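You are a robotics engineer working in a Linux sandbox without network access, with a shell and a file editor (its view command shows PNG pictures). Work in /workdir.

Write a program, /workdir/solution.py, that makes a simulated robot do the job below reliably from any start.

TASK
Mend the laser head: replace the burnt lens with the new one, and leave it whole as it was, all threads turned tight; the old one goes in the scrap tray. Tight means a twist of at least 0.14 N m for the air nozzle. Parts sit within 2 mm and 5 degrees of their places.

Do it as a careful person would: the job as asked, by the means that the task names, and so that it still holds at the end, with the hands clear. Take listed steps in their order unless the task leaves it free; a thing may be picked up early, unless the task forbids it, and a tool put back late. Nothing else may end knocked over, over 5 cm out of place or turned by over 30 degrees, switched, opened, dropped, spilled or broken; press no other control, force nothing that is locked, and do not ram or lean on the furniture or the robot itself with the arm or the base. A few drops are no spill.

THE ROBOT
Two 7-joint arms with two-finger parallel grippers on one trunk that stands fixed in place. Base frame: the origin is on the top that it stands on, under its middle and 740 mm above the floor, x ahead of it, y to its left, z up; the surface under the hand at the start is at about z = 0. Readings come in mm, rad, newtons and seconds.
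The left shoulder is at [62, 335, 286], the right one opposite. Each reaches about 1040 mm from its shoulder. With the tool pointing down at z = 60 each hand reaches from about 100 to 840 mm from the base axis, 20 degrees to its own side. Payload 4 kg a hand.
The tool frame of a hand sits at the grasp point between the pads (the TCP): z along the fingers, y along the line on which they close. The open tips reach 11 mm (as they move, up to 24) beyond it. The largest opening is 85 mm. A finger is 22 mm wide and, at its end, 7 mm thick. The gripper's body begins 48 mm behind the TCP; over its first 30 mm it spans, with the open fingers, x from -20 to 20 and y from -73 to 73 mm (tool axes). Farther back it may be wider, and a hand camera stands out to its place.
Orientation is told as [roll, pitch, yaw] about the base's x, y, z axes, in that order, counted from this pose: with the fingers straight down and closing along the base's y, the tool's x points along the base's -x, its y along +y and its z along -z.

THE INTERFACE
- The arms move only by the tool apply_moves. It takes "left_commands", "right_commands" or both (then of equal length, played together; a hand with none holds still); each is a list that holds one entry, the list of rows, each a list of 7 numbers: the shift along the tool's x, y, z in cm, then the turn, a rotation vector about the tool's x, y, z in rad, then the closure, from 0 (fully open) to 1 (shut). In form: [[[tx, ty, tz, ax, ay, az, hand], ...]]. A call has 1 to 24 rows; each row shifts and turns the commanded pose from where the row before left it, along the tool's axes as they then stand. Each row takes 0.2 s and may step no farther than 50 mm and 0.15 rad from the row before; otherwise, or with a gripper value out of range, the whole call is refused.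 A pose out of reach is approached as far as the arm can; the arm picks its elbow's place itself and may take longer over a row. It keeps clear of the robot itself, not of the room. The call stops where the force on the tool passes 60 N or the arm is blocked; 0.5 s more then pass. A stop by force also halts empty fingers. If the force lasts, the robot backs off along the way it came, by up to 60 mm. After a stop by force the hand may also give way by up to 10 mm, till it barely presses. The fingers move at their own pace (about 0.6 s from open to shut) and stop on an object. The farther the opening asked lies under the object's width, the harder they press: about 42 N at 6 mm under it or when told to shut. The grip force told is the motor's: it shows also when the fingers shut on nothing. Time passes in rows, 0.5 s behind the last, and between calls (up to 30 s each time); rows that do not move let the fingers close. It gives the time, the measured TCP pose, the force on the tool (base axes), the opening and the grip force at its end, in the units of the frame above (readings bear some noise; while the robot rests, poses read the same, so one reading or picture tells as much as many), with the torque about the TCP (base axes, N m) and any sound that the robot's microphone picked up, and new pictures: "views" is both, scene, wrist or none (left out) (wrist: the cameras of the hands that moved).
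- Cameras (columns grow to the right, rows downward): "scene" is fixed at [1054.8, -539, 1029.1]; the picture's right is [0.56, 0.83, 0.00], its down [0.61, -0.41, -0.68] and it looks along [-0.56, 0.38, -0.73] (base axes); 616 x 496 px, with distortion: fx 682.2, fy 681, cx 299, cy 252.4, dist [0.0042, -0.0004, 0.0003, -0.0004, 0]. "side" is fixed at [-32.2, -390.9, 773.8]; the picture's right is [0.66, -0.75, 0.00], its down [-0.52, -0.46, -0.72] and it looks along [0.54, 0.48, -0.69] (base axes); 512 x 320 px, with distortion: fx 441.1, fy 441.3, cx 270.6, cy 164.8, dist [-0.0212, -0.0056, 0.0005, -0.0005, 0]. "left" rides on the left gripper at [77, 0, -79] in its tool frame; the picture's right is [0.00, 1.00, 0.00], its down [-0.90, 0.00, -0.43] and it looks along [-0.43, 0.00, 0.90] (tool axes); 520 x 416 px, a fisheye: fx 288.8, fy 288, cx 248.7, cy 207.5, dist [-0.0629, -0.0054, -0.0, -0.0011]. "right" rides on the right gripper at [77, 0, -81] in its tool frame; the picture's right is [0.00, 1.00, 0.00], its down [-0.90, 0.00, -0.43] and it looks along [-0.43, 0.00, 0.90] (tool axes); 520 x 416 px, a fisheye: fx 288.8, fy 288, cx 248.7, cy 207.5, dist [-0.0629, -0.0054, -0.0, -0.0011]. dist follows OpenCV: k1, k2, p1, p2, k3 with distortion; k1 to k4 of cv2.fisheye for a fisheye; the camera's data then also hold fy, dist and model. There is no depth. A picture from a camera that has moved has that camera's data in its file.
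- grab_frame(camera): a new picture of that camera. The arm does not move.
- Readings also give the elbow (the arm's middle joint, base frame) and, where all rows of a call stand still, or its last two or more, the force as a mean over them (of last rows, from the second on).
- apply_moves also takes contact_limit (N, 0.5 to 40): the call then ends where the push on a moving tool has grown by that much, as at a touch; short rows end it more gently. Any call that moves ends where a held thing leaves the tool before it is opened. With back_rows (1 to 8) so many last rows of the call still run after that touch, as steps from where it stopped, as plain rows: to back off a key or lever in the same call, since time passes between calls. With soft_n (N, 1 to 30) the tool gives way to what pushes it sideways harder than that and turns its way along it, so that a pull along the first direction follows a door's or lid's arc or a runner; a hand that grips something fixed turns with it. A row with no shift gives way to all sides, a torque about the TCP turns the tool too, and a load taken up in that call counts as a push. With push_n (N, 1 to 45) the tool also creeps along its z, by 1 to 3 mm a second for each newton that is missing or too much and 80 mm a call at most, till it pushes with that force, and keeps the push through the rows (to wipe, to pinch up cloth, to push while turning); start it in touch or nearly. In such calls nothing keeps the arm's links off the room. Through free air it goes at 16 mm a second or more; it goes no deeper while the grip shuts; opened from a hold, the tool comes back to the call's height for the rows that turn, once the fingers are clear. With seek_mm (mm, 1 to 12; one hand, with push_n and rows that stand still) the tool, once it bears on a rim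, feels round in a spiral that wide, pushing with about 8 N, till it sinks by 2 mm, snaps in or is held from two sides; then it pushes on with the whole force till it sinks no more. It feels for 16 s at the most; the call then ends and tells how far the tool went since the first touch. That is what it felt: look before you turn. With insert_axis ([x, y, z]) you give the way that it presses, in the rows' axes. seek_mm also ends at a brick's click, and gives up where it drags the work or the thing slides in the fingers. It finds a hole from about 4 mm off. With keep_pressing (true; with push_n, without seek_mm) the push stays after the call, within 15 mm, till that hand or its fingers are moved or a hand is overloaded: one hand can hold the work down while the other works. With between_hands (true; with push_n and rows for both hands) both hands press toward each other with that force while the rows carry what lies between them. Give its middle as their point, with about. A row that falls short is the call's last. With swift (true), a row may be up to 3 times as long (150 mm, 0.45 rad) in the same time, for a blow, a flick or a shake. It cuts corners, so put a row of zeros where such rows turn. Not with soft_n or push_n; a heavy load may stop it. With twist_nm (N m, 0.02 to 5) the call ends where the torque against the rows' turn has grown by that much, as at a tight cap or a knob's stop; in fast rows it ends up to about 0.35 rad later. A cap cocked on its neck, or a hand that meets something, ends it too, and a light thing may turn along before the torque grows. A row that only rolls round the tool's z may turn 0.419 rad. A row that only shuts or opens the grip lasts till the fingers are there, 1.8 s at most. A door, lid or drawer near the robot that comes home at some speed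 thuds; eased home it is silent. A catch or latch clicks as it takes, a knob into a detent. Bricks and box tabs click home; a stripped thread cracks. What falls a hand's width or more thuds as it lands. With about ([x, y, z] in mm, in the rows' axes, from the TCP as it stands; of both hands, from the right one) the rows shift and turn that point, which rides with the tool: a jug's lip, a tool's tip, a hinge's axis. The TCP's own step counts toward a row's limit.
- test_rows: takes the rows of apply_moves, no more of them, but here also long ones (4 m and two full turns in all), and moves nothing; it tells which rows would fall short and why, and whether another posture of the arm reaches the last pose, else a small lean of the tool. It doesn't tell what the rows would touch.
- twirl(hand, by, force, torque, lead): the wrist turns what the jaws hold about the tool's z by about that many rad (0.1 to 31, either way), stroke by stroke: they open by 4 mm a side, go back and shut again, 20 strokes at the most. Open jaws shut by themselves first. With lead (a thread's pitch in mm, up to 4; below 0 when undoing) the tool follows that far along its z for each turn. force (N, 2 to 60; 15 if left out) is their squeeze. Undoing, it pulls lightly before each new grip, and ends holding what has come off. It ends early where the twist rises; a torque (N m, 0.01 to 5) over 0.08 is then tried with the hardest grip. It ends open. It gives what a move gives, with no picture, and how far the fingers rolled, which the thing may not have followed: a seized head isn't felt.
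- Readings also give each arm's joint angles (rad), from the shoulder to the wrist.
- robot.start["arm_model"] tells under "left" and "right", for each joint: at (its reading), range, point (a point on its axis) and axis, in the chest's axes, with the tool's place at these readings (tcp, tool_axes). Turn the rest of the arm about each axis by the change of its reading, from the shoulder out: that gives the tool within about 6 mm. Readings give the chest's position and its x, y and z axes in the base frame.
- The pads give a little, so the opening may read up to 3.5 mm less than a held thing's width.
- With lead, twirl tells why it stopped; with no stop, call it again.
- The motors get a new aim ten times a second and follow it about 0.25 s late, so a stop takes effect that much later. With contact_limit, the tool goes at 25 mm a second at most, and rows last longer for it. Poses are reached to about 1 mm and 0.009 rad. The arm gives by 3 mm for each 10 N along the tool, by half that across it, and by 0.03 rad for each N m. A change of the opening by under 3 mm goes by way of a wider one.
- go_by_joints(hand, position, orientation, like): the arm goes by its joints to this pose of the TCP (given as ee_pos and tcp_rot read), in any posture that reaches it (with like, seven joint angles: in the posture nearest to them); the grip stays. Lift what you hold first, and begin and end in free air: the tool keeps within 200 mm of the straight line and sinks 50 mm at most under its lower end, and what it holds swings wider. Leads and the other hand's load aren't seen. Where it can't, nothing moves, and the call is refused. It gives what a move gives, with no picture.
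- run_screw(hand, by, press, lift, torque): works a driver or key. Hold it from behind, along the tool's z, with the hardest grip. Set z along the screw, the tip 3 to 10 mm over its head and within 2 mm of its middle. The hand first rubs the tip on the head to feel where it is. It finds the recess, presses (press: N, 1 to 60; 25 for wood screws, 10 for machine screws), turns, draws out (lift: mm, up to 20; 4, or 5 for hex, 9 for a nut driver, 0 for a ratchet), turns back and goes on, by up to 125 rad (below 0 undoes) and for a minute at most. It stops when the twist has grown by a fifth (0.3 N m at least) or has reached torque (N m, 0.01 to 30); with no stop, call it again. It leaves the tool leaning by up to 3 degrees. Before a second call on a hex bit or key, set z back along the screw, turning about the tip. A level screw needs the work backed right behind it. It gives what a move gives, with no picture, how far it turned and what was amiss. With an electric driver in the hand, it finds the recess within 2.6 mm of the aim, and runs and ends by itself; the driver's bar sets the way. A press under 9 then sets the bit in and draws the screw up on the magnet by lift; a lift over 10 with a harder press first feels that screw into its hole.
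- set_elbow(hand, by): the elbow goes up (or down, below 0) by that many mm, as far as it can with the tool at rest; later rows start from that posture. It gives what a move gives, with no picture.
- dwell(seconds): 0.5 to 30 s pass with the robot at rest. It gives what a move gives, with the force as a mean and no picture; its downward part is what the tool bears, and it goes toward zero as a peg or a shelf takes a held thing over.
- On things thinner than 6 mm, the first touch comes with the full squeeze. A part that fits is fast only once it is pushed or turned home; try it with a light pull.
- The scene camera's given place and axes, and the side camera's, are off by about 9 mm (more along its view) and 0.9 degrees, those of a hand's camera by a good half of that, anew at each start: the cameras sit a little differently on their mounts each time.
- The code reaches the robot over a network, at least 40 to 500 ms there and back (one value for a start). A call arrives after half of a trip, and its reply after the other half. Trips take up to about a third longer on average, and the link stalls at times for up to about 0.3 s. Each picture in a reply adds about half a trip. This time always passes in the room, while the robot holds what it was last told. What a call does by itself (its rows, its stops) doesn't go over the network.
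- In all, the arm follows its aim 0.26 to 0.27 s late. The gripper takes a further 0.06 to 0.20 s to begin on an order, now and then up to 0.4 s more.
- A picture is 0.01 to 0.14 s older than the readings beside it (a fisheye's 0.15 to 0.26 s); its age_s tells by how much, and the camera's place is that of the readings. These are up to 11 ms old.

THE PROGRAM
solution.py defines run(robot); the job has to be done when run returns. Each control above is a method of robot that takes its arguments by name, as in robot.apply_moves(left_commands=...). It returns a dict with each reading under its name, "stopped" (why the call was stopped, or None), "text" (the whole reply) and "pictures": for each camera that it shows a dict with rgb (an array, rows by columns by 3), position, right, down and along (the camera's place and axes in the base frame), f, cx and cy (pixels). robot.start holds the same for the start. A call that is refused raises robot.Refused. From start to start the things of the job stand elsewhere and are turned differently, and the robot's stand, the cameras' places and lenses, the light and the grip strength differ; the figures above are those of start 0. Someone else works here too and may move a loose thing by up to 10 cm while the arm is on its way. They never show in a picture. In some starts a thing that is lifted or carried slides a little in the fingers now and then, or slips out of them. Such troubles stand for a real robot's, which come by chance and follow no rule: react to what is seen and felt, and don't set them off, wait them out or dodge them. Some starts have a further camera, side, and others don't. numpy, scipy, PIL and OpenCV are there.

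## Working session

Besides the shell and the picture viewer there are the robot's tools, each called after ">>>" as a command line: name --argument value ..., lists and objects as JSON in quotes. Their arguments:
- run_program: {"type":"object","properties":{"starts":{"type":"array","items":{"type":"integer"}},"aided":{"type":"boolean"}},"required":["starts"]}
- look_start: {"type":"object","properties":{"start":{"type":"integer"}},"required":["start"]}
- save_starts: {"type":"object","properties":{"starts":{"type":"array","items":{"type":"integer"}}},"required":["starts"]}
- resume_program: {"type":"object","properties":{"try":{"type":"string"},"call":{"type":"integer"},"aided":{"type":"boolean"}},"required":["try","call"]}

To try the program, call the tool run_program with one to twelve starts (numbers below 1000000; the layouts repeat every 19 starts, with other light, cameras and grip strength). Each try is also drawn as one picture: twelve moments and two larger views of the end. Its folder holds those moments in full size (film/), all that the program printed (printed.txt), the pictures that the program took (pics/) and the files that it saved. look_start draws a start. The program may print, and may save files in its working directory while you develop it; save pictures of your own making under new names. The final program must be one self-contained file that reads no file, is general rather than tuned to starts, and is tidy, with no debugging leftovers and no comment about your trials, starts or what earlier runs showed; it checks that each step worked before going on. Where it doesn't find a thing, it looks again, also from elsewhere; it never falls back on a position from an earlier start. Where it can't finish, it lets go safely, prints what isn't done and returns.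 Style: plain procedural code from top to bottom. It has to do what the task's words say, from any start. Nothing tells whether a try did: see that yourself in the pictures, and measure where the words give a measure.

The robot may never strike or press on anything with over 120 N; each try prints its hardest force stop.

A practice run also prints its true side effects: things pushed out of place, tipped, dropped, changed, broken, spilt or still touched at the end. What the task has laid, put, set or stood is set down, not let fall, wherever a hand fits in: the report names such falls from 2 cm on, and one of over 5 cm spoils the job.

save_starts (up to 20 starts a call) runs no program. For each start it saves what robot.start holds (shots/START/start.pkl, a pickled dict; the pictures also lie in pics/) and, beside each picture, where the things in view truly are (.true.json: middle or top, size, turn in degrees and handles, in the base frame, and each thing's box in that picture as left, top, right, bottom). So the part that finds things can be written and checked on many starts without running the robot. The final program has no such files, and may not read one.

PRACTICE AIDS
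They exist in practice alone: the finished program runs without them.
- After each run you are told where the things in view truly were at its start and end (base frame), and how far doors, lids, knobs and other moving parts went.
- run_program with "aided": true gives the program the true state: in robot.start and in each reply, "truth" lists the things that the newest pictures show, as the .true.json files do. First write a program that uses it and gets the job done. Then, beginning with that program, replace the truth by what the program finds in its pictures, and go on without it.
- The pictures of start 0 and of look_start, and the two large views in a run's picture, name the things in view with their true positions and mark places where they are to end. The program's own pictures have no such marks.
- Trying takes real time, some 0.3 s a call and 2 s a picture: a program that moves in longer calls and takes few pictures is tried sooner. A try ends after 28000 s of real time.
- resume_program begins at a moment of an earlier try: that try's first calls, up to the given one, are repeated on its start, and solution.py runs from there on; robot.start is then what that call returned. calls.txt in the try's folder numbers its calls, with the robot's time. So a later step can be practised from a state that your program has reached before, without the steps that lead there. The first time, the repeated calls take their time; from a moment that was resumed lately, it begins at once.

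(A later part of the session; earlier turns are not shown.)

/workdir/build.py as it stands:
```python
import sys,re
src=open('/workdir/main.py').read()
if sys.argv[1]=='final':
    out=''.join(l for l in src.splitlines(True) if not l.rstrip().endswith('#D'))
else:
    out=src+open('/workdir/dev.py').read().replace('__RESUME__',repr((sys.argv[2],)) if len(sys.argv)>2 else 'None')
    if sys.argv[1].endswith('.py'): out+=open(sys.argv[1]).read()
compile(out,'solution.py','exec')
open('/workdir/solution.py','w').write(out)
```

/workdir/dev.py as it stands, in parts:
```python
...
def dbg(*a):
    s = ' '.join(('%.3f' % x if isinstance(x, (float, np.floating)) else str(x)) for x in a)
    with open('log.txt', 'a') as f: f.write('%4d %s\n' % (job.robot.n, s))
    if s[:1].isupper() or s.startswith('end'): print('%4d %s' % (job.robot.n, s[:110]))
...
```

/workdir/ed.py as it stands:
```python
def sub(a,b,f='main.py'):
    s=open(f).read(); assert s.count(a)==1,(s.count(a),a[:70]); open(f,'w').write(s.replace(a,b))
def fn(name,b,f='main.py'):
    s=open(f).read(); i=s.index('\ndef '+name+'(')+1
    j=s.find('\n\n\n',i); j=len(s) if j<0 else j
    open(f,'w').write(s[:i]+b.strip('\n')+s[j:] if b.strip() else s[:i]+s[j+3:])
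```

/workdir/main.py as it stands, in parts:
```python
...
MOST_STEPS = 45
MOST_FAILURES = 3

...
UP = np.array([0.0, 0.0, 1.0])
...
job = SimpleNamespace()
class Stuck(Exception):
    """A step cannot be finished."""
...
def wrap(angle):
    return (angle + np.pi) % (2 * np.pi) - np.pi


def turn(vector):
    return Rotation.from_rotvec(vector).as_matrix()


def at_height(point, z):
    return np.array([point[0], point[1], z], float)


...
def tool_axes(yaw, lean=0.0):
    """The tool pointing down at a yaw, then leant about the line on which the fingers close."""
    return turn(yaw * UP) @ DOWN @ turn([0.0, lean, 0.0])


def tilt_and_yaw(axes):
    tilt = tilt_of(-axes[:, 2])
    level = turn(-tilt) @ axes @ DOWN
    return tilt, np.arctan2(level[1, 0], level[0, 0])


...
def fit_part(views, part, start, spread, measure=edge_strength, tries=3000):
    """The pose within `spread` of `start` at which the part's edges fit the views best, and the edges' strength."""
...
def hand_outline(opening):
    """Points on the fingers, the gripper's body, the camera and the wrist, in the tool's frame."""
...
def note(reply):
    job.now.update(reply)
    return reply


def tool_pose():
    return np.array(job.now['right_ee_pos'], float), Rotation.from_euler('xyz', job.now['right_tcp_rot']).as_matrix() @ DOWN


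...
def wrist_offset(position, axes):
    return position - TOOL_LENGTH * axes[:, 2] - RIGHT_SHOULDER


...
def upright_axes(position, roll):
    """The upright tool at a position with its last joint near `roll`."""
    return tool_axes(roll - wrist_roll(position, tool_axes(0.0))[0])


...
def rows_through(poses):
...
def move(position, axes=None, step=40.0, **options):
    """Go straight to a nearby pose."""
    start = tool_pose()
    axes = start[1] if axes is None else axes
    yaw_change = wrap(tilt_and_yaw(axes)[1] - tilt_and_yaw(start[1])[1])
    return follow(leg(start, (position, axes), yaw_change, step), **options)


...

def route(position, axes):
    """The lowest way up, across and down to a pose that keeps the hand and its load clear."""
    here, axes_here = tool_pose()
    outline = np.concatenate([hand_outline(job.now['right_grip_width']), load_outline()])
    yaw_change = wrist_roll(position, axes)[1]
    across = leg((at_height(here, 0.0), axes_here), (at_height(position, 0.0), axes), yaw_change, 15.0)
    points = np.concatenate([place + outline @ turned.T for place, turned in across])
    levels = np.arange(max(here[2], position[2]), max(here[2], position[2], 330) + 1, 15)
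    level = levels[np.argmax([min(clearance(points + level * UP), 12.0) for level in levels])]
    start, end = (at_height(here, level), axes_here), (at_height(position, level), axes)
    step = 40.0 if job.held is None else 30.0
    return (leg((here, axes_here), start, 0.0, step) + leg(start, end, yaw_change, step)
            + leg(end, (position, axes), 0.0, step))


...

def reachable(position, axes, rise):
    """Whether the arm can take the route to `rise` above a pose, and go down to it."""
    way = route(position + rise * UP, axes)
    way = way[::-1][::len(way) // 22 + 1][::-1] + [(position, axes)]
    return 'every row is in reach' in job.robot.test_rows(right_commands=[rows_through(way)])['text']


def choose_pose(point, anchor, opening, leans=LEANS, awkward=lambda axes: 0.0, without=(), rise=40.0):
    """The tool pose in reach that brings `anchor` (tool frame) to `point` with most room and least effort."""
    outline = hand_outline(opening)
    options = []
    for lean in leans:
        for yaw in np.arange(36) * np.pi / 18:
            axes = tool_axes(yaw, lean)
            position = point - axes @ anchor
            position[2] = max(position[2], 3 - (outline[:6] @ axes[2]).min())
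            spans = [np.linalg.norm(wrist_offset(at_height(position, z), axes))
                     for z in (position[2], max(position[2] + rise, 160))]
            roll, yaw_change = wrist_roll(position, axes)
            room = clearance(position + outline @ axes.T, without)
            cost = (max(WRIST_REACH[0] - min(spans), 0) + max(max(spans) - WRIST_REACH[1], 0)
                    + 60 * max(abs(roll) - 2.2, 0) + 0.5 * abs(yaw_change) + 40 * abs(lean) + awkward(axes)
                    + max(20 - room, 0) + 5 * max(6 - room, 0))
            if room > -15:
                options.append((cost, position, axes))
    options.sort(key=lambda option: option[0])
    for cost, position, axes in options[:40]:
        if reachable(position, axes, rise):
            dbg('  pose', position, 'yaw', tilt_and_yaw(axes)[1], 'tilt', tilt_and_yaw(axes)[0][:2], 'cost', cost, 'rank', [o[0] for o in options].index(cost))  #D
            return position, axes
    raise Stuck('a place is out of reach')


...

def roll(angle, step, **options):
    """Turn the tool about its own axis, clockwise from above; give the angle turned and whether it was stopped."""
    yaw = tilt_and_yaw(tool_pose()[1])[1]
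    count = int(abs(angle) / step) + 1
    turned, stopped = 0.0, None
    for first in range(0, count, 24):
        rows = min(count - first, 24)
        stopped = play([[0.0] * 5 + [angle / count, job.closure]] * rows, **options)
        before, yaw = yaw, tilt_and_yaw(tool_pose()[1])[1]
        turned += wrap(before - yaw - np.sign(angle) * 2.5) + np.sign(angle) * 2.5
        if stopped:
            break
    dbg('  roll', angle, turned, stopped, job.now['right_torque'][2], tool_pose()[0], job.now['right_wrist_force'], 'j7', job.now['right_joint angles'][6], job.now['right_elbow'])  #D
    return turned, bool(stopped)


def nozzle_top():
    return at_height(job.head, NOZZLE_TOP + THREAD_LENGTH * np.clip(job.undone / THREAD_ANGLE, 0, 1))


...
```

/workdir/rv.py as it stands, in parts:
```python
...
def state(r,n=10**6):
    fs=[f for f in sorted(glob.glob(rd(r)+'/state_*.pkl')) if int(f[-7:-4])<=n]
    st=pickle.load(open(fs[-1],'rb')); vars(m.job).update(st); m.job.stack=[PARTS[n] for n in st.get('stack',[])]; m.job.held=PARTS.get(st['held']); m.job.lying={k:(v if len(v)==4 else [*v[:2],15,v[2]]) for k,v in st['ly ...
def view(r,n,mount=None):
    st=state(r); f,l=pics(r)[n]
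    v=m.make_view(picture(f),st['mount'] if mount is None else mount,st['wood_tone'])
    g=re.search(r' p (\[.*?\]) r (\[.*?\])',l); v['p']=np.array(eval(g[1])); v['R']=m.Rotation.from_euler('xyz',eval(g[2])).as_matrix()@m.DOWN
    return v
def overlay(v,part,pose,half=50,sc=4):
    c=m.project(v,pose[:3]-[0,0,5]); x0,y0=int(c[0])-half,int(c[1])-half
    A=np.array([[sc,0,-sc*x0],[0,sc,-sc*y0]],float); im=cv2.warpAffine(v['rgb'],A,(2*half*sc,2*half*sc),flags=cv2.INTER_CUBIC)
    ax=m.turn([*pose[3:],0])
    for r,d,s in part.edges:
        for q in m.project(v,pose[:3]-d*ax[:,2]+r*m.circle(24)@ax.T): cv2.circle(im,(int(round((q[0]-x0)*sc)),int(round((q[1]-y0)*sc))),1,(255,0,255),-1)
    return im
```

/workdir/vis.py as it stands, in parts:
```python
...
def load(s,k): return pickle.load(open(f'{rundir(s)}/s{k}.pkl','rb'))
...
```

View /workdir/runs/032_start24/film.png

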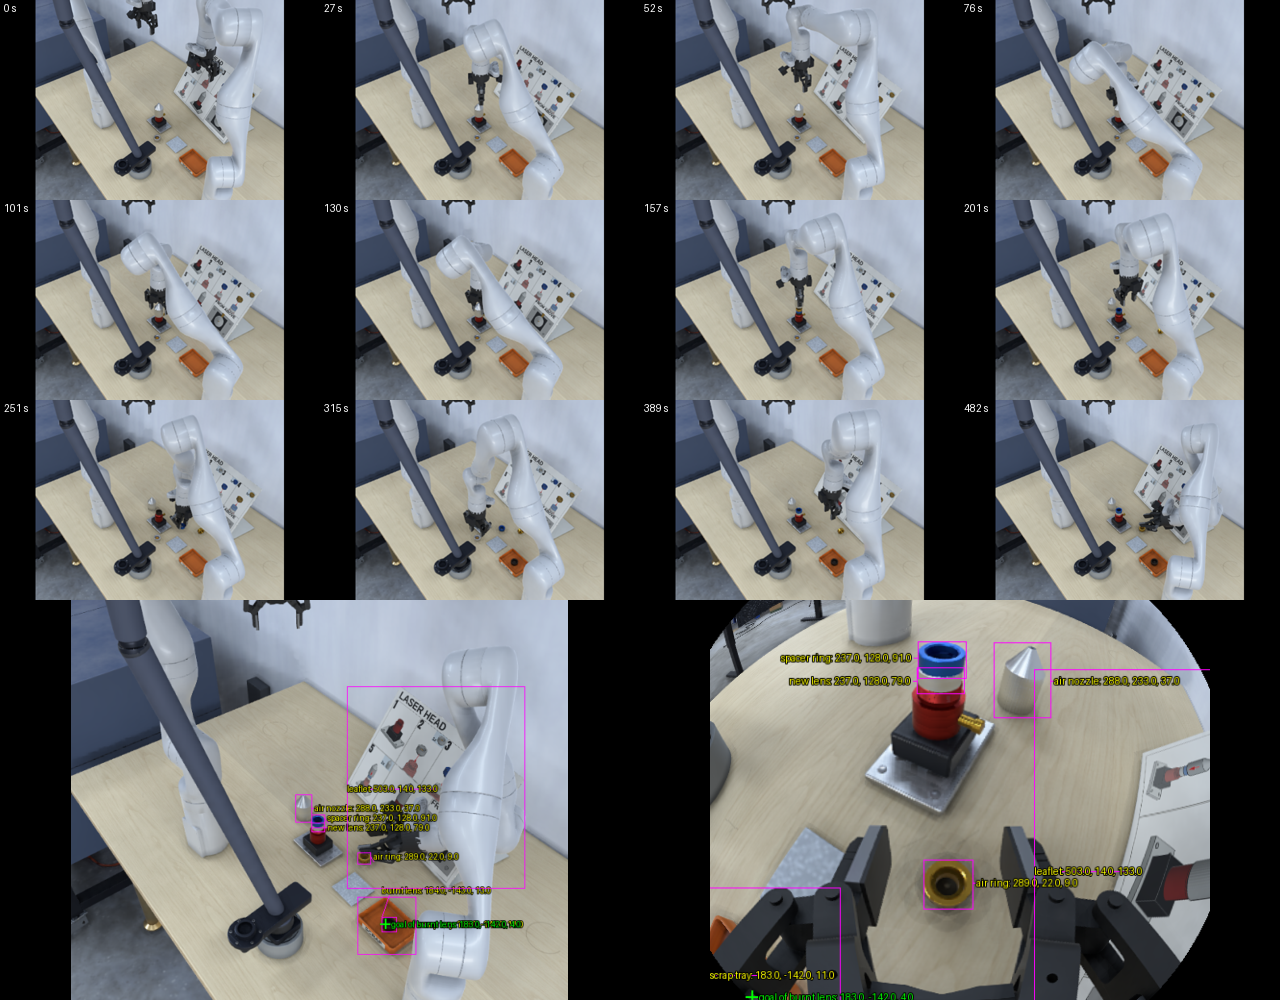

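```bash
cd /workdir && cat > t22.py <<'EOF'
from rv import *
rows=[]
for f in glob.glob('runs/0[23]*/trace.txt'):
    if int(f[5:8])<26: continue
    for l in open(f):
        g=re.search(r'^\d+ apply.* p (\[.*?\]) r (\[.*?\]).* j7 (\S+) el (\S+)',l)
        if g:
            p=np.array(eval(g[1])); R=m.Rotation.from_euler('xyz',eval(g[2])).as_matrix()@m.DOWN
            w=m.wrist_offset(p,R); old=m.tilt_and_yaw(R)[1]-np.arctan2(w[1],w[0])
            d=np.linalg.norm(w); u=w/d; a=np.clip((420**2-314**2+d*d)/(2*d),0,420); up=m.UP-u*u[2]; up/=np.linalg.norm(up)
            fore=w-(a*u+np.sqrt(420**2-a*a)*up); t=R.T@fore
            new=np.arctan2(t[1],-t[0])
            rows.append((np.linalg.norm(m.tilt_and_yaw(R)[0]),float(g[3]),old,new,float(g[4])))
A=np.array(rows); print(len(A))
for lo,hi in ((0,.1),(.1,.4),(.4,.6),(.6,1.2)):
    S=A[(A[:,0]>=lo)&(A[:,0]<hi)]
    for k,s in ((2,1),(3,1),(3,-1)):
        e=S[:,1]-s*S[:,k]; mu=np.angle(np.exp(1j*e).mean()); e=m.wrap(e-mu)
        print(lo,len(S),k,s,'mean %.2f'%mu,np.percentile(e,[1,10,50,90,99]))
print(np.percentile(np.abs(A[:,1]),[50,90,99,99.9,100]))
EOF
python t22.py; python - <<'EOF'
import pickle,glob
s=pickle.load(open(sorted(glob.glob('/workdir/shots/*/start.pkl'))[0],'rb'))
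print(s['arm_model']['right'])
EOF
```

```text
9948
0 8632 2 1 mean -2.81 [-1.24 -0.85  0.1   0.51  2.34]
0 8632 3 1 mean -0.22 [-3.04 -2.37  0.01  2.15  3.02]
0 8632 3 -1 mean -2.81 [-1.24 -0.85  0.1   0.52  2.34]
0.1 877 2 1 mean -2.90 [-0.51 -0.1  -0.1   0.41  2.44]
0.1 877 3 1 mean -1.23 [-2.72 -0.44  0.03  0.13  2.26]
0.1 877 3 -1 mean -2.82 [-0.95 -0.08 -0.06  0.36  2.15]
0.4 205 2 1 mean -2.56 [-2.16 -1.42  0.16  1.31  2.45]
0.4 205 3 1 mean 0.75 [-2.54 -2.49  0.17  2.49  2.88]
0.4 205 3 -1 mean -3.08 [-2.95 -0.51  0.04  0.55  2.56]
0.6 234 2 1 mean -2.98 [-1.4  -1.23  0.1   2.45  2.78]
0.6 234 3 1 mean -2.47 [-3.1  -2.88  0.03  1.57  3.06]
0.6 234 3 -1 mean 2.93 [-3.05 -1.97  0.18  1.57  2.9 ]
[1.07 2.   2.42 2.99 3.07]
{'at': [-0.1494, 0.32254, -0.78226, 1.52332, 0.22916, 1.38981, 2.4939], 'range': [[-3.05433, 3.05433], [-2.19911, 2.19911], [-3.05433, 3.05433], [0.03491, 2.53073], [-3.05433, 3.05433], [-2.04204, 2.04204], [-3.05433, 3.05433]], 'point': [[60.0, -330.0, -128.3], [59.2, -335.3, 0.0], [124.2, -351.5, 199.6], [186.6, -356.4, 400.5], [346.5, -227.5, 364.5], [429.5, -164.4, 345.5], [429.4, -164.2, 178.0]], 'axis': [[0.0, 0.0, 1.0], [0.1489, 0.9889, 0.0], [-0.3135, 0.0472, -0.9484], [-0.5554, 0.801, 0.2234], [-0.7843, -0.5939, 0.1795], [-0.6037, 0.7972, 0.0], [-0.0003, -0.0003, 1.0]], 'slides': [False, False, False, False, False, False, False], 'tcp': [429.5, -164.2, 36.0], 'tool_axes': [[-1.0, -0.0004, -0.0003], [-0.0004, 1.0, 0.0003], [0.0003, 0.0003, -1.0]]}
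```

```bash
cd /workdir && python - <<'EOF'
from ed import *
s=open('main.py').read()
i=s.index('def roll(angle'); j=s.index('\n\n\n',i)
rollsrc=s[i:j]
fn('roll','')
sub('''def route(position, axes):''',rollsrc+'''


def straighten():
    """Bring the arm out of a cramped posture: last joint off its end, tool upright and high, elbow up."""
    dbg('STRAIGHTEN', job.now['right_joint angles'])  #D
    roll(np.clip(job.now['right_joint angles'][6], -0.5, 0.5), 0.15)
    position, axes = tool_pose()
    move(at_height(position, max(position[2], 170.0)), tool_axes(tilt_and_yaw(axes)[1]))
    note(job.robot.set_elbow(hand='right', by=150))


def route(position, axes):''')
sub('''    outline = hand_outline(opening)
    options = []
''','''    if abs(job.now['right_joint angles'][6]) > 2.75:
        straighten()
    outline = hand_outline(opening)
    options = []
''')
sub('''    raise Stuck('a place is out of reach')''','''    straighten()
    raise Stuck('a place is out of reach')''')
sub("MOST_FAILURES = 3","MOST_FAILURES = 4")
EOF
grep -n -A4 "the thread$" main.py; python build.py dev /workdir/runs/031_start24/state_234.pkl
```

```text
1026:# ---------------------------------------------------------------- the thread
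1027-
1028-def nozzle_top():
1029-    return at_height(job.head, NOZZLE_TOP + THREAD_LENGTH * np.clip(job.undone / THREAD_ANGLE, 0, 1))
1030-
```

>>> resume_program --try "031_start24" --call 234 --aided true

```text
start 24: the program ran to its end; ended at 653 s after 177 calls; force stops 0; side effects: none; picture: runs/033_start24/film.png
truly, at the start (base frame, mm): new lens middle [163.0, 64.0, 9.0], turned 35.0 degrees; air nozzle middle [237.0, 128.0, 102.0], turned -96.0 degrees; head scrap top [183.0, -142.0, 4.0], turned -96.0 degrees; leaflet middle [503.0, 14.0, 133.0], turned -104.0 degrees; scrap tray middle [183.0, -142.0, 11.0], turned -96.0 degrees
truly, at the end (base frame, mm): new lens middle [237.0, 128.0, 79.0], turned 36.0 degrees; air ring middle [237.0, 128.0, 103.0], turned -19.0 degrees; air nozzle middle [237.0, 128.0, 102.0], turned -92.0 degrees; burnt lens middle [184.0, -143.0, 13.0], turned -176.0 degrees; head scrap top [183.0, -142.0, 4.0], turned -96.0 degrees; leaflet middle [503.0, 14.0, 133.0], turned -104.0 degrees; scrap tray middle [183.0, -142.0, 11.0], turned -96.0 degrees
 256 STRAIGHTEN [0.559, 0.929, 0.382, 2.257, -1.567, 1.295, -3.061]
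 281 TRAVEL SHORT [213.4   62.89 209.  ] [291.2   4.8 141.5] None
 284 TRAVEL SHORT [213.4   62.89 209.  ] [291.1   4.6 143.5] None
A try to see where the parts are failed: the arm did not get where it should.
 288 STRAIGHTEN [1.438, 1.178, 1.791, 2.201, -1.41, 2.053, -3.067]
 295 ON HEAD spacer [236.9  128.58 103.     0.     0.  ] 5.861 0.999
The laser head is mended.
 411 end t 652.600 real 196
```

```bash
cd /workdir && grep -v " see \| hold " runs/033_start24/log.txt | cut -c1-170 | head -30;  python build.py dev /workdir/runs/031_start22/state_210.pkl
```

```text
 234 == fit the air ring t 384.400 real 0
 235   pose [274.07 -23.97 170.  ] yaw 2.793 tilt [ 0. -0.] cost 0.000 rank 0
 238   fallen [336.49 -55.94  15.     1.43  -0.64] 3.421
 238   tray [ 188.59 -140.05] [111.25  89.75] 84.289 9700.000
 239   pose [335.21 -60.39  31.67] yaw 1.222 tilt [ 0.47 -0.17] cost 94.020 rank 0
 248   pose [293.43   9.08  28.95] yaw -1.222 tilt [0.94 0.34] cost 72.223 rank 0
 252   set down -0.970 0.500
 256 STRAIGHTEN [0.559, 0.929, 0.382, 2.257, -1.567, 1.295, -3.061]
 257   roll -0.500 -0.503 None -0.030 [291.7   6.3  63.5] [-0.2, -0.4, -0.6] j7 -2.553 [349.9, -157.7, 532.9]
 280   pose [213.4   62.89 209.  ] yaw -1.920 tilt [ 0. -0.] cost 2.518 rank 20
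 281 TRAVEL SHORT [213.4   62.89 209.  ] [291.2   4.8 141.5] None
 284 TRAVEL SHORT [213.4   62.89 209.  ] [291.1   4.6 143.5] None
 288 STRAIGHTEN [1.438, 1.178, 1.791, 2.201, -1.41, 2.053, -3.067]
 289   roll -0.500 -0.508 None -0.040 [289.1   1.6 161.9] [0.4, -0.1, -0.1] j7 -2.601 [113.2, 7.0, 528.6]
 292   pose [272.35 189.29 209.  ] yaw 1.047 tilt [ 0. -0.] cost 0.600 rank 0
 295 ON HEAD spacer [236.9  128.58 103.     0.     0.  ] 5.861 0.999
 296   pose [236.9  128.58 117.5 ] yaw 1.571 tilt [ 0. -0.] cost 0.261 rank 0
 300   two views [237.01 128.49  97.94   0.     0.  ] 6.956 match 1.000 rim 0.571
 300 == fit the air ring t 466.900 real 60
 301   pose [287.94  92.34 170.  ] yaw 1.571 tilt [ 0. -0.] cost 0.002 rank 0
 305   pose [288.83  22.12  33.5 ] yaw 1.571 tilt [ 0. -0.] cost 0.002 rank 0
 309   two views [288.85  22.03  15.39   0.     0.  ] 3.477 match 0.000 rim 0.510
 310   pose [288.83  92.12 170.  ] yaw 1.571 tilt [ 0. -0.] cost 0.000 rank 0
 314   pose [320.02  51.5  170.  ] yaw 1.571 tilt [ 0. -0.] cost 0.000 rank 0
 318   pose [320.32 -19.23  33.5 ] yaw 1.571 tilt [ 0. -0.] cost 0.001 rank 0
 322   two views [320.25 -19.29  15.63   0.     0.  ] 6.276 match 1.000 rim 0.541
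 328   pose [237.35 129.15 132.1 ] yaw 1.571 tilt [-0.  0.] cost 0.120 rank 0
 333   above [-0.22 -0.19  7.9 ]
 335   down [ 0.22 -0.04 -0.  ] [-1.0, 0.7, -0.3]
 339   is_at air ring [-0.67 -1.38 -0.01] edge 7.568 colour 1.000
```

>>> resume_program --try "031_start22" --call 210 --aided true

```text
start 22: the program ran to its end; ended at 645 s after 200 calls; force stops 0; side effects: none; picture: runs/034_start22/film.png
truly, at the start (base frame, mm): new lens middle [350.0, 171.0, 9.0], turned 30.0 degrees; air nozzle middle [287.0, 178.0, 102.0], turned -96.0 degrees; head scrap top [233.0, -92.0, 4.0], turned -96.0 degrees; leaflet middle [499.0, 120.0, 133.0], turned -88.0 degrees; scrap tray middle [233.0, -92.0, 11.0], turned -96.0 degrees
truly, at the end (base frame, mm): new lens middle [288.0, 179.0, 79.0], turned 28.0 degrees; air nozzle middle [287.0, 178.0, 102.0], turned -32.0 degrees; burnt lens middle [234.0, -91.0, 13.0], turned 125.0 degrees; head scrap top [233.0, -92.0, 4.0], turned -96.0 degrees; leaflet middle [499.0, 120.0, 133.0], turned -88.0 degrees; scrap tray middle [233.0, -92.0, 11.0], turned -96.0 degrees
 220 OVERTURNED spacer
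 242 STRAIGHTEN [0.405, 1.145, 0.941, 1.719, -1.007, 1.925, -3.002]
 249 ON HEAD new lens [287.57 178.23  91.     0.     0.  ] 7.083 0.952
 280 ON HEAD new lens [287.21 178.15  91.     0.     0.  ] 6.776 0.949
The laser head is mended.
 410 end t 645.200 real 236
```

```bash
cd /workdir && grep -v " see \| roll \|above\|down \[" runs/034_start22/log.txt | cut -c1-170 | head -50
```

```text
 210 == fit the spacer t 334.900 real 0
 211   pose [338.18  43.81 170.  ] yaw -1.571 tilt [ 0. -0.] cost 0.610 rank 0
 215   pose [337.79 113.61  33.5 ] yaw 1.920 tilt [ 0. -0.] cost 1.896 rank 0
 220   two views [337.71 114.26  14.96   0.     0.  ] 5.966 match 0.975 rim -0.015
 220 OVERTURNED spacer
 221   pose [337.71 105.15  28.46] yaw 1.571 tilt [ 0.5 -0. ] cost 437.223 rank 0
 229   grip spacer 29.600 43.200 hold [ 5.93  0.   29.51] 2.638 [0.3, -0.3, -0.9]
 234   pose [ 380.57 -198.98   25.39] yaw -0.873 tilt [0.77 0.64] cost 97.530 rank 3
 238   set down 1.572 0.100
 242 STRAIGHTEN [0.405, 1.145, 0.941, 1.719, -1.007, 1.925, -3.002]
 246   pose [299.11 247.65 197.  ] yaw 1.396 tilt [ 0. -0.] cost 0.886 rank 0
 249 ON HEAD new lens [287.57 178.23  91.     0.     0.  ] 7.083 0.952
 250   pose [287.57 178.23 105.5 ] yaw 1.745 tilt [ 0. -0.] cost 0.175 rank 0
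 254   two views [287.65 178.17  86.55   0.     0.  ] 8.151 match 0.807 rim 0.562
 254 == fit the spacer t 400.500 real 45
 255   pose [ 356.22 -113.81  170.  ] yaw 1.745 tilt [ 0. -0.] cost 0.002 rank 0
 258   fallen [ 364.85 -174.37   15.     -1.2    -1.01] 4.346
 258   tray [238.39 -93.66] [108.38  90.55] 83.480 9056.000
 259   pose [ 361.9  -170.83   31.67] yaw -0.873 tilt [-0.38 -0.32] cost 40.386 rank 0
 267   grip spacer 30.200 42.800 hold [ 3.44 -0.   16.5 ] 1.065 [-0.5, 0.1, -0.4]
 269   pose [ 377.77 -195.64   29.5 ] yaw -0.873 tilt [0.77 0.64] cost 40.001 rank 0
 272   set down 0.490 0.000
 277   pose [331.95 125.09 197.  ] yaw -0.873 tilt [ 0. -0.] cost 0.000 rank 0
 280 ON HEAD new lens [287.21 178.15  91.     0.     0.  ] 6.776 0.949
 281   pose [287.21 178.15 105.5 ] yaw -0.873 tilt [ 0. -0.] cost 0.001 rank 0
 285   two views [287.51 178.45  85.72   0.     0.  ] 7.632 match 0.979 rim 0.604
 285 == fit the spacer t 452.000 real 80
 286   pose [ 412.79 -237.68  170.  ] yaw -0.873 tilt [ 0. -0.] cost 0.001 rank 0
 290   pose [ 367.7  -184.47   33.5 ] yaw -0.873 tilt [ 0. -0.] cost 0.001 rank 0
 294   two views [ 367.77 -184.23   15.96    0.      0.  ] 7.177 match 1.000 rim 0.346
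 298   grip spacer 29.700 35.200 hold [-0.25  0.   15.  ] 0.000 [0.5, 0.2, 0.5]
 300   pose [286.8 178.9 120.5] yaw -0.873 tilt [ 0. -0.] cost 0.001 rank 0
 303   hold spacer [-0.25  0.   15.  ] shift [-0.35  0.03 -0.  ] lean -0.051 edge 7.509
 314   is_at spacer [0.56 0.3  0.  ] edge 8.470 colour 1.000
 314 == fit the air ring t 492.800 real 114
 315   pose [328.72 226.97 170.  ] yaw -0.873 tilt [ 0. -0.] cost 0.001 rank 0
 318   tray [234.8  -78.02] [128.98  81.06] 83.660 7900.000
 319   pose [281.71 282.    33.5 ] yaw -0.873 tilt [ 0. -0.] cost 0.001 rank 0
 323   two views [281.92 281.77  15.57   0.     0.  ] 6.771 match 1.000 rim 0.476
 327   grip air ring 29.500 43.700 hold [ 0.1  0.  14.8] -0.003 [-0.4, -0.1, -0.7]
 329   pose [286.99 178.67 132.3 ] yaw -0.873 tilt [-0. -0.] cost 0.121 rank 0
 332   hold air ring [ 0.1  0.  14.8] shift [ 0.78  0.02 -0.  ] lean -0.027 edge 7.540
 341   is_at air ring [-1.27  0.34  0.  ] edge 7.679 colour 1.000
 341 == fit the air nozzle t 527.200 real 147
 342   pose [232.07  65.77 170.  ] yaw -0.873 tilt [ 0. -0.] cost 0.001 rank 0
 346   pose [185.43 120.31  42.  ] yaw -0.349 tilt [ 0. -0.] cost 0.261 rank 0
 350   two views [185.38 120.38  73.95  -0.    -0.  ] 10.224 match 0.778 rim 0.013
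 355   grip air nozzle 40.900 42.900 hold [  0.06   0.   -34.  ] -0.002 [-1.0, -1.1, -0.5]
 359   hold air nozzle [  0.06   0.   -34.  ] shift [-1.01  0.15  0.  ] lean -0.024 edge 11.585
 360   pose [287.02 178.53 108.  ] yaw -0.349 tilt [-0. -0.] cost 0.081 rank 0
```

```bash
cd /workdir && python - <<'EOF'
from ed import *
s=open('main.py').read()
i=s.index('def roll(angle'); j=s.index('\n\n\n',i)
rollsrc=s[i:j]
fn('roll','')
sub('def nozzle_top():',rollsrc+'\n\n\ndef nozzle_top():')
sub("the thread\n\n","the thread\n\n") 
fn('straighten','''
def straighten():
    """Bring the arm out of a cramped posture: tool high and upright, last joint far from its ends, elbow up."""
    dbg('STRAIGHTEN', job.now['right_joint angles'])  #D
    position = tool_pose()[0]
    position[2] = max(position[2], 170.0)
    move(position, upright_axes(position, job.now['right_joint angles'][6] / 3))
    note(job.robot.set_elbow(hand='right', by=150))
''')
fn('reachable','''
def reachable(position, axes, rise):
    """Whether the arm can take the route to `rise` above a pose and go down to it, with some roll left either way."""
    way = route(position + rise * UP, axes)
    way = way[::-1][::len(way) // 20 + 1][::-1] + [(position, axes @ turn(spare * UP)) for spare in (0.0, 0.5, -0.5)]
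    return 'every row is in reach' in job.robot.test_rows(right_commands=[rows_through(way)])['text']
''')
EOF
grep -n -A4 "the thread$" main.py; python build.py dev /workdir/runs/031_start24/state_234.pkl
```

```text
1010:# ---------------------------------------------------------------- the thread
1011-
1012-def roll(angle, step, **options):
1013-    """Turn the tool about its own axis, clockwise from above; give the angle turned and whether it was stopped."""
1014-    yaw = tilt_and_yaw(tool_pose()[1])[1]
```

>>> resume_program --try "031_start24" --call 234 --aided true

```text
start 24: the program ran to its end; ended at 626 s after 144 calls; force stops 0; side effects: none; picture: runs/035_start24/film.png
truly, at the start (base frame, mm): new lens middle [163.0, 64.0, 9.0], turned 35.0 degrees; air nozzle middle [237.0, 128.0, 102.0], turned -96.0 degrees; head scrap top [183.0, -142.0, 4.0], turned -96.0 degrees; leaflet middle [503.0, 14.0, 133.0], turned -104.0 degrees; scrap tray middle [183.0, -142.0, 11.0], turned -96.0 degrees
truly, at the end (base frame, mm): new lens middle [236.0, 129.0, 79.0], turned 37.0 degrees; air ring middle [236.0, 129.0, 103.0], turned -21.0 degrees; air nozzle middle [237.0, 128.0, 102.0], turned -94.0 degrees; burnt lens middle [184.0, -143.0, 13.0], turned -176.0 degrees; head scrap top [183.0, -142.0, 4.0], turned -96.0 degrees; leaflet middle [503.0, 14.0, 133.0], turned -104.0 degrees; scrap tray middle [183.0, -142.0, 11.0], turned -96.0 degrees
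 255 STRAIGHTEN [0.349, 0.909, 0.096, 2.267, -1.571, 1.084, -3.058]
 262 ON HEAD spacer [236.8  128.27 103.     0.     0.  ] 5.823 0.998
The laser head is mended.
 378 end t 626.200 real 173
```

```bash
cd /workdir && grep -v " see \| hold " runs/035_start24/log.txt | cut -c1-170 | head -14; grep -o "^[0-9]* \|j7 [-0-9.]*" runs/035_start24/trace.txt | head -60 | tr '\n' ' ';  python build.py dev /workdir/s_fallen.pkl
```

```text
 234 == fit the air ring t 384.400 real 0
 235   pose [274.07 -23.97 170.  ] yaw 2.793 tilt [ 0. -0.] cost 0.000 rank 0
 238   fallen [336.52 -55.89  15.     1.43  -0.64] 3.423
 238   tray [ 188.59 -140.05] [111.25  89.75] 84.289 9704.000
 239   pose [335.24 -60.34  31.67] yaw 1.222 tilt [ 0.47 -0.17] cost 94.035 rank 0
 247   pose [293.25   9.56  29.  ] yaw -1.222 tilt [0.94 0.34] cost 71.452 rank 0
 251   set down 2.208 1.100
 255 STRAIGHTEN [0.349, 0.909, 0.096, 2.267, -1.571, 1.084, -3.058]
 259   pose [192.35 182.29 209.  ] yaw 2.269 tilt [ 0. -0.] cost 0.381 rank 0
 262 ON HEAD spacer [236.8  128.27 103.     0.     0.  ] 5.823 0.998
 263   pose [236.8  128.27 117.5 ] yaw 2.269 tilt [ 0. -0.] cost 0.002 rank 0
 267   two views [237.21 128.77  97.83   0.     0.  ] 7.042 match 0.997 rim 0.596
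 267 == fit the air ring t 442.400 real 40
 268   pose [241.64  76.99 170.  ] yaw 2.269 tilt [ 0. -0.] cost 0.001 rank 0
235  236  j7 -1.14 237  j7 -1.141 238  239  240  j7 -1.141 241  j7 -0.536 242  j7 -0.543 243  j7 -0.396 244  j7 -0.391 245  j7 -0.391 246  j7 -0.49 247  248  j7 -3.021 249  j7 -3.063 250  j7 -2.988 251  j7 -2.988 252  j7 -2.988 253  j7 -3.06 254  j7 -3.06 255  j7 -3.058 256  j7 -2.63 257  j7 -2.496 258  j7 -2.494 259  260  j7 -2.18 261  j7 -2.18 262  263  264  j7 -2.18 265  j7 -2.054 266  j7 -2.054 267  268  269  
```

>>> resume_program --try "026_start7" --call 408 --aided true

```text
start 7: the program ran to its end; ended at 3102 s after 1536 calls; force stops 0; side effects: none; picture: runs/036_start7/film.png
truly, at the start (base frame, mm): new lens middle [381.0, 208.0, 9.0], turned 123.0 degrees; air nozzle middle [287.0, 228.0, 102.0], turned -96.0 degrees; head scrap top [253.0, -19.0, 4.0], turned -36.0 degrees; leaflet middle [546.0, 248.0, 133.0], turned -96.0 degrees; scrap tray middle [253.0, -19.0, 11.0], turned -36.0 degrees
truly, at the end (base frame, mm): new lens middle [287.0, 229.0, 79.0], turned 88.0 degrees; air nozzle middle [287.0, 228.0, 105.0], turned 154.0 degrees; burnt lens middle [253.0, -17.0, 13.0], turned -16.0 degrees; head scrap top [253.0, -19.0, 4.0], turned -36.0 degrees; leaflet middle [547.0, 250.0, 133.0], turned -96.0 degrees; scrap tray middle [253.0, -19.0, 11.0], turned -36.0 degrees
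 417 OVERTURNED new lens
 485 OVERTURNED spacer
 507 ON HEAD new lens [286.48 228.48  91.     0.     0.  ] 7.339 0.928
 536 ON HEAD new lens [286.48 228.64  91.     0.     0.  ] 7.372 0.946
 576 OVERTURNED air ring
 597 ON HEAD spacer [287.19 229.75 103.     0.     0.  ] 5.944 0.946
 632 ON HEAD spacer [287.5 229.6 103.    0.    0. ] 5.884 0.959
 664 ON HEAD spacer [286.86 229.69 103.     0.     0.  ] 6.079 0.972
 725 ON HEAD air ring [287.49 227.95 115.     0.     0.  ] 5.572 0.980
 848 MISHAP turn the air nozzle tight
 854 ON HEAD air ring [287.2  230.27 115.     0.     0.  ] 5.752 0.950
 972 MISHAP turn the air nozzle tight
 978 ON HEAD air ring [287.19 230.21 115.     0.     0.  ] 5.769 0.947
1107 MISHAP turn the air nozzle tight
1113 ON HEAD air ring [287.42 228.91 115.     0.     0.  ] 5.831 0.920
1233 MISHAP turn the air nozzle tight
1239 ON HEAD air ring [287.93 228.04 115.     0.     0.  ] 5.752 0.957
1361 MISHAP turn the air nozzle tight
1367 ON HEAD air ring [287.55 228.05 115.     0.     0.  ] 6.013 0.931
1496 MISHAP turn the air nozzle tight
1502 ON HEAD air ring [287.72 228.47 115.     0.     0.  ] 5.740 0.952
1634 MISHAP turn the air nozzle tight
1640 ON HEAD air ring [287.31 229.71 115.     0.     0.  ] 5.915 0.924
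1765 MISHAP turn the air nozzle tight
1771 ON HEAD air ring [287.13 229.28 115.     0.     0.  ] 5.693 0.957
1902 MISHAP turn the air nozzle tight
1908 ON HEAD air ring [286.61 229.78 115.     0.     0.  ] 5.765 0.930
Not done: turn the air nozzle tight.
1944 end t 3102.500 real 1813
```

```bash
cd /workdir && grep  "==\|grip \|[0-9] [A-Z]\|set down\|rank [1-9]" runs/036_start7/log.txt | cut -c1-150 | head -90
```

```text
 408 == fit the new lens t 578.900 real 0
 417 OVERTURNED new lens
 425   grip new lens 30.000 22.400 hold [ 5.4   0.   29.88] 2.641 [-0.2, 0.5, -0.3]
 430   set down -0.942 0.900
 432 == fit the new lens t 615.300 real 26
 443   grip new lens 29.700 19.600 hold [ 4.45 -0.   17.77] 1.372 [0.5, 0.0, -0.1]
 448   set down -1.192 0.800
 450 == fit the new lens t 640.500 real 43
 464   grip new lens 29.500 22.800 hold [ 0.12 -0.   14.5 ] -0.005 [1.4, 0.3, 0.5]
 476 == fit the spacer t 670.000 real 64
 485 OVERTURNED spacer
 493   grip spacer 29.900 22.400 hold [ 6.44  0.   29.16] 2.645 [1.1, -0.5, 0.0]
 499   set down -0.048 1.300
 501 == see where the parts are t 711.000 real 90
 507 ON HEAD new lens [286.48 228.48  91.     0.     0.  ] 7.339 0.928
 512 == fit the spacer t 722.000 real 98
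 523   grip spacer 30.000 22.600 hold [ 4.17 -0.   16.4 ] 1.072 [-0.3, -0.1, 0.3]
 528   set down 0.219 0.100
 530 == see where the parts are t 748.700 real 116
 536 ON HEAD new lens [286.48 228.64  91.     0.     0.  ] 7.372 0.946
 541 == fit the spacer t 759.700 real 124
 555   grip spacer 30.100 19.100 hold [-0.47  0.   14.4 ] 0.004 [0.5, -0.1, 0.2]
 567 == fit the air ring t 789.700 real 150
 576 OVERTURNED air ring
 584   grip air ring 30.000 22.900 hold [ 5.75  0.   29.31] 2.644 [0.2, 0.0, -0.9]
 589   set down 0.493 0.400
 591 == see where the parts are t 822.900 real 176
 597 ON HEAD spacer [287.19 229.75 103.     0.     0.  ] 5.944 0.946
 602 == fit the air ring t 835.100 real 187
 618   grip air ring 29.400 19.700 hold [ 4.83  0.   17.98] 1.567 [-1.1, -0.1, -0.1]
 624   set down -0.004 1.000
 626 == see where the parts are t 870.200 real 216
 632 ON HEAD spacer [287.5 229.6 103.    0.    0. ] 5.884 0.959
 637 == fit the air ring t 880.700 real 225
 650   grip air ring 29.800 18.800 hold [ 4.44 -0.   18.29] 1.374 [0.2, -0.4, 0.6]
 656   set down -2.350 0.300
 658 == see where the parts are t 915.400 real 250
 664 ON HEAD spacer [286.86 229.69 103.     0.     0.  ] 6.079 0.972
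 669 == fit the air ring t 926.400 real 260
 683   grip air ring 30.100 23.000 hold [-0.03  0.   15.2 ] 0.002 [0.5, -0.2, 0.3]
 699 == fit the air nozzle t 961.200 real 290
 711   grip air nozzle 41.100 22.300 hold [34.11  0.   -8.94] 1.077 [-0.7, 0.2, -0.5]
 717   set down 0.440 1.100
 719 == see where the parts are t 997.700 real 315
 725 ON HEAD air ring [287.49 227.95 115.     0.     0.  ] 5.572 0.980
 730 == fit the air nozzle t 1009.200 real 324
 743   grip air nozzle 40.900 22.400 hold [  0.05   0.   -34.1 ] 0.004 [0.0, -0.6, -0.1]
 758 == turn the air nozzle tight t 1047.000 real 353
 760   roll -2.948 -2.955 None 0.020 [285.9 229.2 107.2] [0.4, -0.2, -0.1] j7 1.463 [177.6, -31.2, 558.0]
 762   grip air nozzle 40.900 22.300 hold [  0.22  -0.   -33.4 ] 0.001 [-1.7, -2.7, 1.1]
 763   roll 3.400 3.410 None 0.000 [287.  228.1 108.1] [-1.3, -2.3, -0.1] j7 -1.365 [17.4, 63.5, 433.2]
 765   roll -3.053 -3.052 None 0.020 [288.2 229.1 107.9] [0.2, 0.7, -0.3] j7 1.464 [82.9, 16.4, 527.8]
 770   grip air nozzle 41.400 22.700 hold [ -0.07  -0.   -33.76] 0.000 [-0.9, 0.2, -0.8]
 771   roll 3.400 3.401 None -0.050 [286.8 228.3 107.2] [-0.7, -3.1, -1.1] j7 -1.695 [15.1, 60.6, 431.4]
 773   roll -3.396 -3.393 None 0.020 [288.3 228.9 108.5] [-0.6, 1.2, -0.4] j7 1.435 [89.7, 10.3, 528.5]
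 776   grip air nozzle 41.200 22.100 hold [ -0.21  -0.   -33.82] 0.000 [-0.5, -0.9, 0.1]
 777   roll 3.400 3.408 None 0.030 [286.9 228.6 106.6] [3.3, 2.3, 0.0] j7 -1.710 [19.1, 63.3, 431.0]
 779   roll -3.400 -3.398 None -0.030 [287.  227.8 107. ] [0.2, -0.1, 0.2] j7 1.429 [89.7, 12.5, 526.8]
 781   grip air nozzle 40.500 22.500 hold [  0.46  -0.   -33.67] 0.002 [1.4, -0.3, 0.2]
 782   roll 3.400 3.407 None 0.010 [287.  227.9 106.1] [-0.3, -4.3, 3.1] j7 -1.717 [25.4, 62.6, 434.0]
 784   roll -3.400 -3.409 None 0.040 [286.4 228.9 105.5] [0.4, -0.7, -0.2] j7 1.417 [92.7, 9.3, 526.9]
 787   grip air nozzle 41.200 22.900 hold [ -0.22  -0.   -33.23] -0.004 [0.0, -0.1, 0.0]
 788   roll 3.400 3.398 None 0.030 [287.  228.3 106. ] [-1.1, -3.5, -0.2] j7 -1.712 [22.7, 60.2, 439.8]
 790   roll -3.400 -3.405 None 0.010 [287.5 229.3 107.3] [-0.1, 0.4, -0.2] j7 1.463 [78.4, 17.0, 520.1]
 792   grip air nozzle 40.600 22.900 hold [ -0.64  -0.   -34.59] 0.002 [-0.1, -1.1, 2.8]
 794   roll 0.040 0.032 None 0.160 [286.7 228.3 104.4] [1.9, -1.1, -0.7] j7 0.031 [43.6, 39.2, 486.7]
 795   roll 0.040 0.040 None 0.170 [286.6 228.3 104.4] [1.4, -0.3, -1.9] j7 -0.005 [46.3, 39.0, 486.0]
 796   roll 0.040 0.038 None 0.230 [286.6 228.3 104.4] [2.8, -0.4, -2.0] j7 -0.042 [46.3, 39.0, 486.0]
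 806   grip air nozzle 41.200 22.600 hold [ -0.34   0.   -33.6 ] 0.000 [-1.9, -3.0, 0.6]
 807   roll -0.600 -0.599 None 0.010 [285.5 229.1 105.7] [-3.1, -4.8, 1.9] j7 -0.986 [28.6, 50.8, 457.0]
 808   roll -2.800 -2.794 None 0.010 [288.1 227.8 106. ] [-1.0, -6.2, 1.7] j7 1.588 [88.9, 14.0, 529.5]
 810   roll 3.288 3.282 None -0.010 [286.8 230.  105.4] [0.6, -0.5, 0.2] j7 -1.435 [19.7, 66.6, 432.3]
 812   grip air nozzle 41.600 22.300 hold [ -0.28   0.   -34.94] 0.000 [-2.0, -1.8, 0.5]
 813   roll -3.400 -3.406 None -0.040 [287.5 228.3 105.4] [-2.5, -4.3, 0.8] j7 1.705 [91.9, 14.7, 530.2]
 815   roll 3.400 3.396 None -0.030 [287.4 229.3 105.4] [-1.4, 0.5, 0.7] j7 -1.431 [20.8, 63.1, 430.1]
 819   grip air nozzle 40.800 22.500 hold [  0.09   0.   -33.08] -0.002 [-1.9, -4.0, 0.1]
 820   roll -3.400 -3.401 None -0.030 [287.  228.4 107.5] [-2.2, -3.9, 1.9] j7 1.696 [91.7, 11.2, 533.7]
 822   roll 3.398 3.400 None 0.020 [287.2 228.8 105.9] [-0.3, -0.1, 0.2] j7 -1.436 [19.8, 59.1, 434.9]
 824   grip air nozzle 41.600 23.100 hold [  0.79   0.   -32.92] 0.005 [-1.6, -3.0, 1.9]
 825   roll -3.400 -3.404 None 0.000 [286.9 228.6 108.1] [-2.5, -1.6, 2.2] j7 1.744 [81.4, 14.8, 527.5]
 827   roll 3.400 3.405 None -0.020 [287.7 229.1 107.2] [0.8, 0.3, 0.5] j7 -1.428 [26.3, 58.2, 439.0]
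 829   grip air nozzle 40.800 21.900 hold [  0.3    0.   -34.17] -0.002 [-1.2, -2.7, 0.8]
 830   roll -3.400 -3.406 None 0.050 [287.  228.3 107.6] [0.0, -0.1, 0.9] j7 1.731 [86.0, 12.9, 528.3]
 832   roll 3.400 3.406 None 0.020 [286.8 229.8 107.6] [0.0, -0.1, -0.7] j7 -1.445 [22.0, 59.2, 443.1]
 835   grip air nozzle 41.600 22.900 hold [ -0.08   0.   -33.91] 0.002 [-1.0, -2.8, 1.1]
 836   roll -2.240 -2.237 None -0.030 [287.1 228.7 108. ] [-2.4, -4.3, 2.9] j7 0.684 [53.9, 32.3, 497.3]
 846   set down 0.011 -0.400
 848 MISHAP turn the air nozzle tight
 848 == see where the parts are t 1228.800 real 474
 854 ON HEAD air ring [287.2  230.27 115.     0.     0.  ] 5.752 0.950
```

```bash
cd /workdir; grep -n "undone\|is_at air nozzle" runs/036_start7/log.txt | cut -c1-150 | head -30; sed -n '/^79[0-9] /p;/^80[0-3] /p' runs/036_start7/trace.txt | cut -c1-260
```

```text
167: 796 undone 0.195
168: 800   is_at air nozzle [ 1.54  2.02 -0.01] edge 4.550 colour 0.708
232: 921 undone 0.113
233: 925   is_at air nozzle [2.45 1.89 0.02] edge 4.429 colour 0.709
298:1051 undone 0.098
299:1055   is_at air nozzle [ 3.15 -1.19 -0.01] edge 4.565 colour 0.784
363:1182 undone 0.135
364:1186   is_at air nozzle [-0.6   0.45 -0.  ] edge 4.604 colour 0.792
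429:1310 undone 0.078
430:1314   is_at air nozzle [ 1.77  0.19 -0.  ] edge 5.036 colour 0.750
496:1441 undone 0.039
497:1445   is_at air nozzle [ 3.   -1.28  0.02] edge 5.105 colour 0.792
563:1579 undone 0.009
564:1583   is_at air nozzle [ 2.43 -1.81  0.  ] edge 5.413 colour 0.760
628:1711 undone 0.104
629:1715   is_at air nozzle [ 3.08 -0.74 -0.01] edge 4.568 colour 0.773
696:1846 undone 0.016
697:1850   is_at air nozzle [ 2.13 -1.09  0.  ] edge 4.864 colour 0.735
790 apply 9  t 1115.3 p [287.5, 229.3, 107.3] r [0.003, -0.003, 2.244] F [-0.1, 0.4, -0.2] Tz 0.01 w 70.8 j7 1.463 el 520.1 
791 apply 1  t 1116.9 p [287.5, 228.4, 104.6] r [-0.009, 0.002, 2.241] F [-0.5, -0.1, -0.6] Tz -0.03 w 70.8 j7 1.463 el 524.3 
792 apply 1  t 1118.6 p [287.3, 228.2, 104.7] r [-0.007, 0.002, 2.242] F [-0.1, -1.1, 2.8] Tz 0.02 w 40.6 j7 1.463 el 523.6 
793 apply 24 {'twist_nm': 0.1} t 1122.5 p [286.7, 228.2, 104.4] r [-0.003, -0.004, 0.721] F [0.7, 0.0, 1.0] Tz -0.15 w 40.6 j7 0.061 el 487.6 stopped in row 17 (right hand): the torque grew by the amount asked; the commanded pose is now the measured one
794 apply 1  t 1124.1 p [286.7, 228.3, 104.4] r [-0.005, -0.004, 0.689] F [1.9, -1.1, -0.7] Tz 0.16 w 40.6 j7 0.031 el 486.7 
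795 apply 1  t 1124.9 p [286.6, 228.3, 104.4] r [-0.005, -0.004, 0.649] F [1.4, -0.3, -1.9] Tz 0.17 w 40.6 j7 -0.005 el 486.0 
796 apply 1  t 1125.7 p [286.6, 228.3, 104.4] r [-0.005, -0.003, 0.611] F [2.8, -0.4, -2.0] Tz 0.23 w 40.6 j7 -0.042 el 486.0 
797 apply 1  t 1126.9 p [286.0, 228.8, 104.8] r [-0.004, -0.003, 0.605] F [-0.2, -0.3, -0.2] Tz -0.01 w 70.5 j7 -0.049 el 486.0 
798 apply 8  t 1129.2 p [285.7, 228.9, 181.0] r [-0.003, -0.005, 0.604] F [0.0, 0.6, -0.7] Tz 0.0 w 70.5 j7 -0.108 el 520.3 
799 dwell  {'seconds': 0.5} t 1130.2 p [285.2, 229.1, 180.6] r [-0.003, -0.004, 0.606] F [-1.0, 0.1, -0.7] Tz 0.02 w 70.5 j7 -0.108 el 517.0 
800 pic {'new lens': ([286.0, 229.0, 79.0], 0), 'air nozzle': ([287.0, 228.0, 102.0], 0)}
801 apply 1  t 1131.4 p [285.2, 229.1, 180.7] r [-0.003, -0.004, 0.606] F [0.1, 0.4, 0.1] Tz 0.01 w 70.5 j7 -0.108 el 517.0 
802 apply 14  t 1134.8 p [288.6, 228.2, 172.8] r [0.0, 0.0, -0.991] F [0.0, 0.3, 0.0] Tz 0.01 w 70.5 j7 -1.604 el 472.0 
803 apply 1  t 1135.6 p [286.7, 228.6, 164.9] r [0.0, 0.0, -0.991] F [0.4, 0.6, -0.2] Tz -0.02 w 70.5 j7 -1.6 el 471.2 
```

```bash
cd /workdir && python - <<'EOF'
from rv import *
st=pickle.load(open('s_fallen.pkl','rb')); print(st['head'], st['mount'])
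for r in ('031_start24','026_start7'):
    print(r, state(r)['head'])
v=view('036_start7',800)
im=np.hstack([overlay(v,m.NOZZLE,np.array([*m.job.head,0,0])),overlay(v,m.NOZZLE,np.array([*m.job.head[:2],139,0,0]))])
cv2.imwrite('a.png',im[...,::-1])
print(m.fit_part([v],m.NOZZLE,[*m.job.head[:2],139,0,0],[6,6,0,0,0]))
EOF
grep -h "is_at air nozzle" runs/031_*/log.txt runs/03[345]_*/log.txt | cut -c1-100
```

```text
[287.18 229.01  75.  ] [ 1.74 -2.58  6.61 -0.01 -0.    0.01]
031_start24 [237.35 128.67 139.  ]
 313   is_at air nozzle [-0.13 -0.02  0.  ] edge 11.648 colour 0.292
 320   is_at air nozzle [-0.09 -0.12  0.  ] edge 10.745 colour 0.375
 369   is_at air nozzle [ 0.16  0.15 -0.  ] edge 11.904 colour 0.302
 328   is_at air nozzle [-0.1   0.03  0.  ] edge 10.764 colour 0.343
 312   is_at air nozzle [-0.18 -0.07 -0.  ] edge 13.084 colour 0.333
 309   is_at air nozzle [ 0.18 -0.31  0.  ] edge 11.730 colour 0.292
 466   is_at air nozzle [ 0.13 -0.15 -0.  ] edge 12.195 colour 0.333
 383   is_at air nozzle [-0.52  0.08  0.  ] edge 11.891 colour 0.333
 566   is_at air nozzle [-0.09  0.2   0.  ] edge 10.241 colour 0.359
 320   is_at air nozzle [-0.23 -0.15  0.  ] edge 11.620 colour 0.290
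 349   is_at air nozzle [ 0.01 -0.01  0.  ] edge 12.821 colour 0.292
 410   is_at air nozzle [-0.07  0.12 -0.  ] edge 10.987 colour 0.333
 409   is_at air nozzle [-0.04  0.03  0.  ] edge 12.484 colour 0.333
 377   is_at air nozzle [ 0.04 -0.13  0.  ] edge 10.885 colour 0.333Traceback (most recent call last):
  File "<stdin>", line 4, in <module>
  File "/workdir/rv.py", line 23, in state
    st=pickle.load(open(fs[-1],'rb')); vars(m.job).update(st); m.job.stack=[PARTS[n] for n in st.get('stack',[])]; m.job.held=PARTS.get(st['held']); m.job.lying={k:(v if len(v)==4 else [*v[:2],15,v[2]]) for k,v in st['lying'].items()}; return st
                        ~~^^^^
IndexError: list index out of range
```

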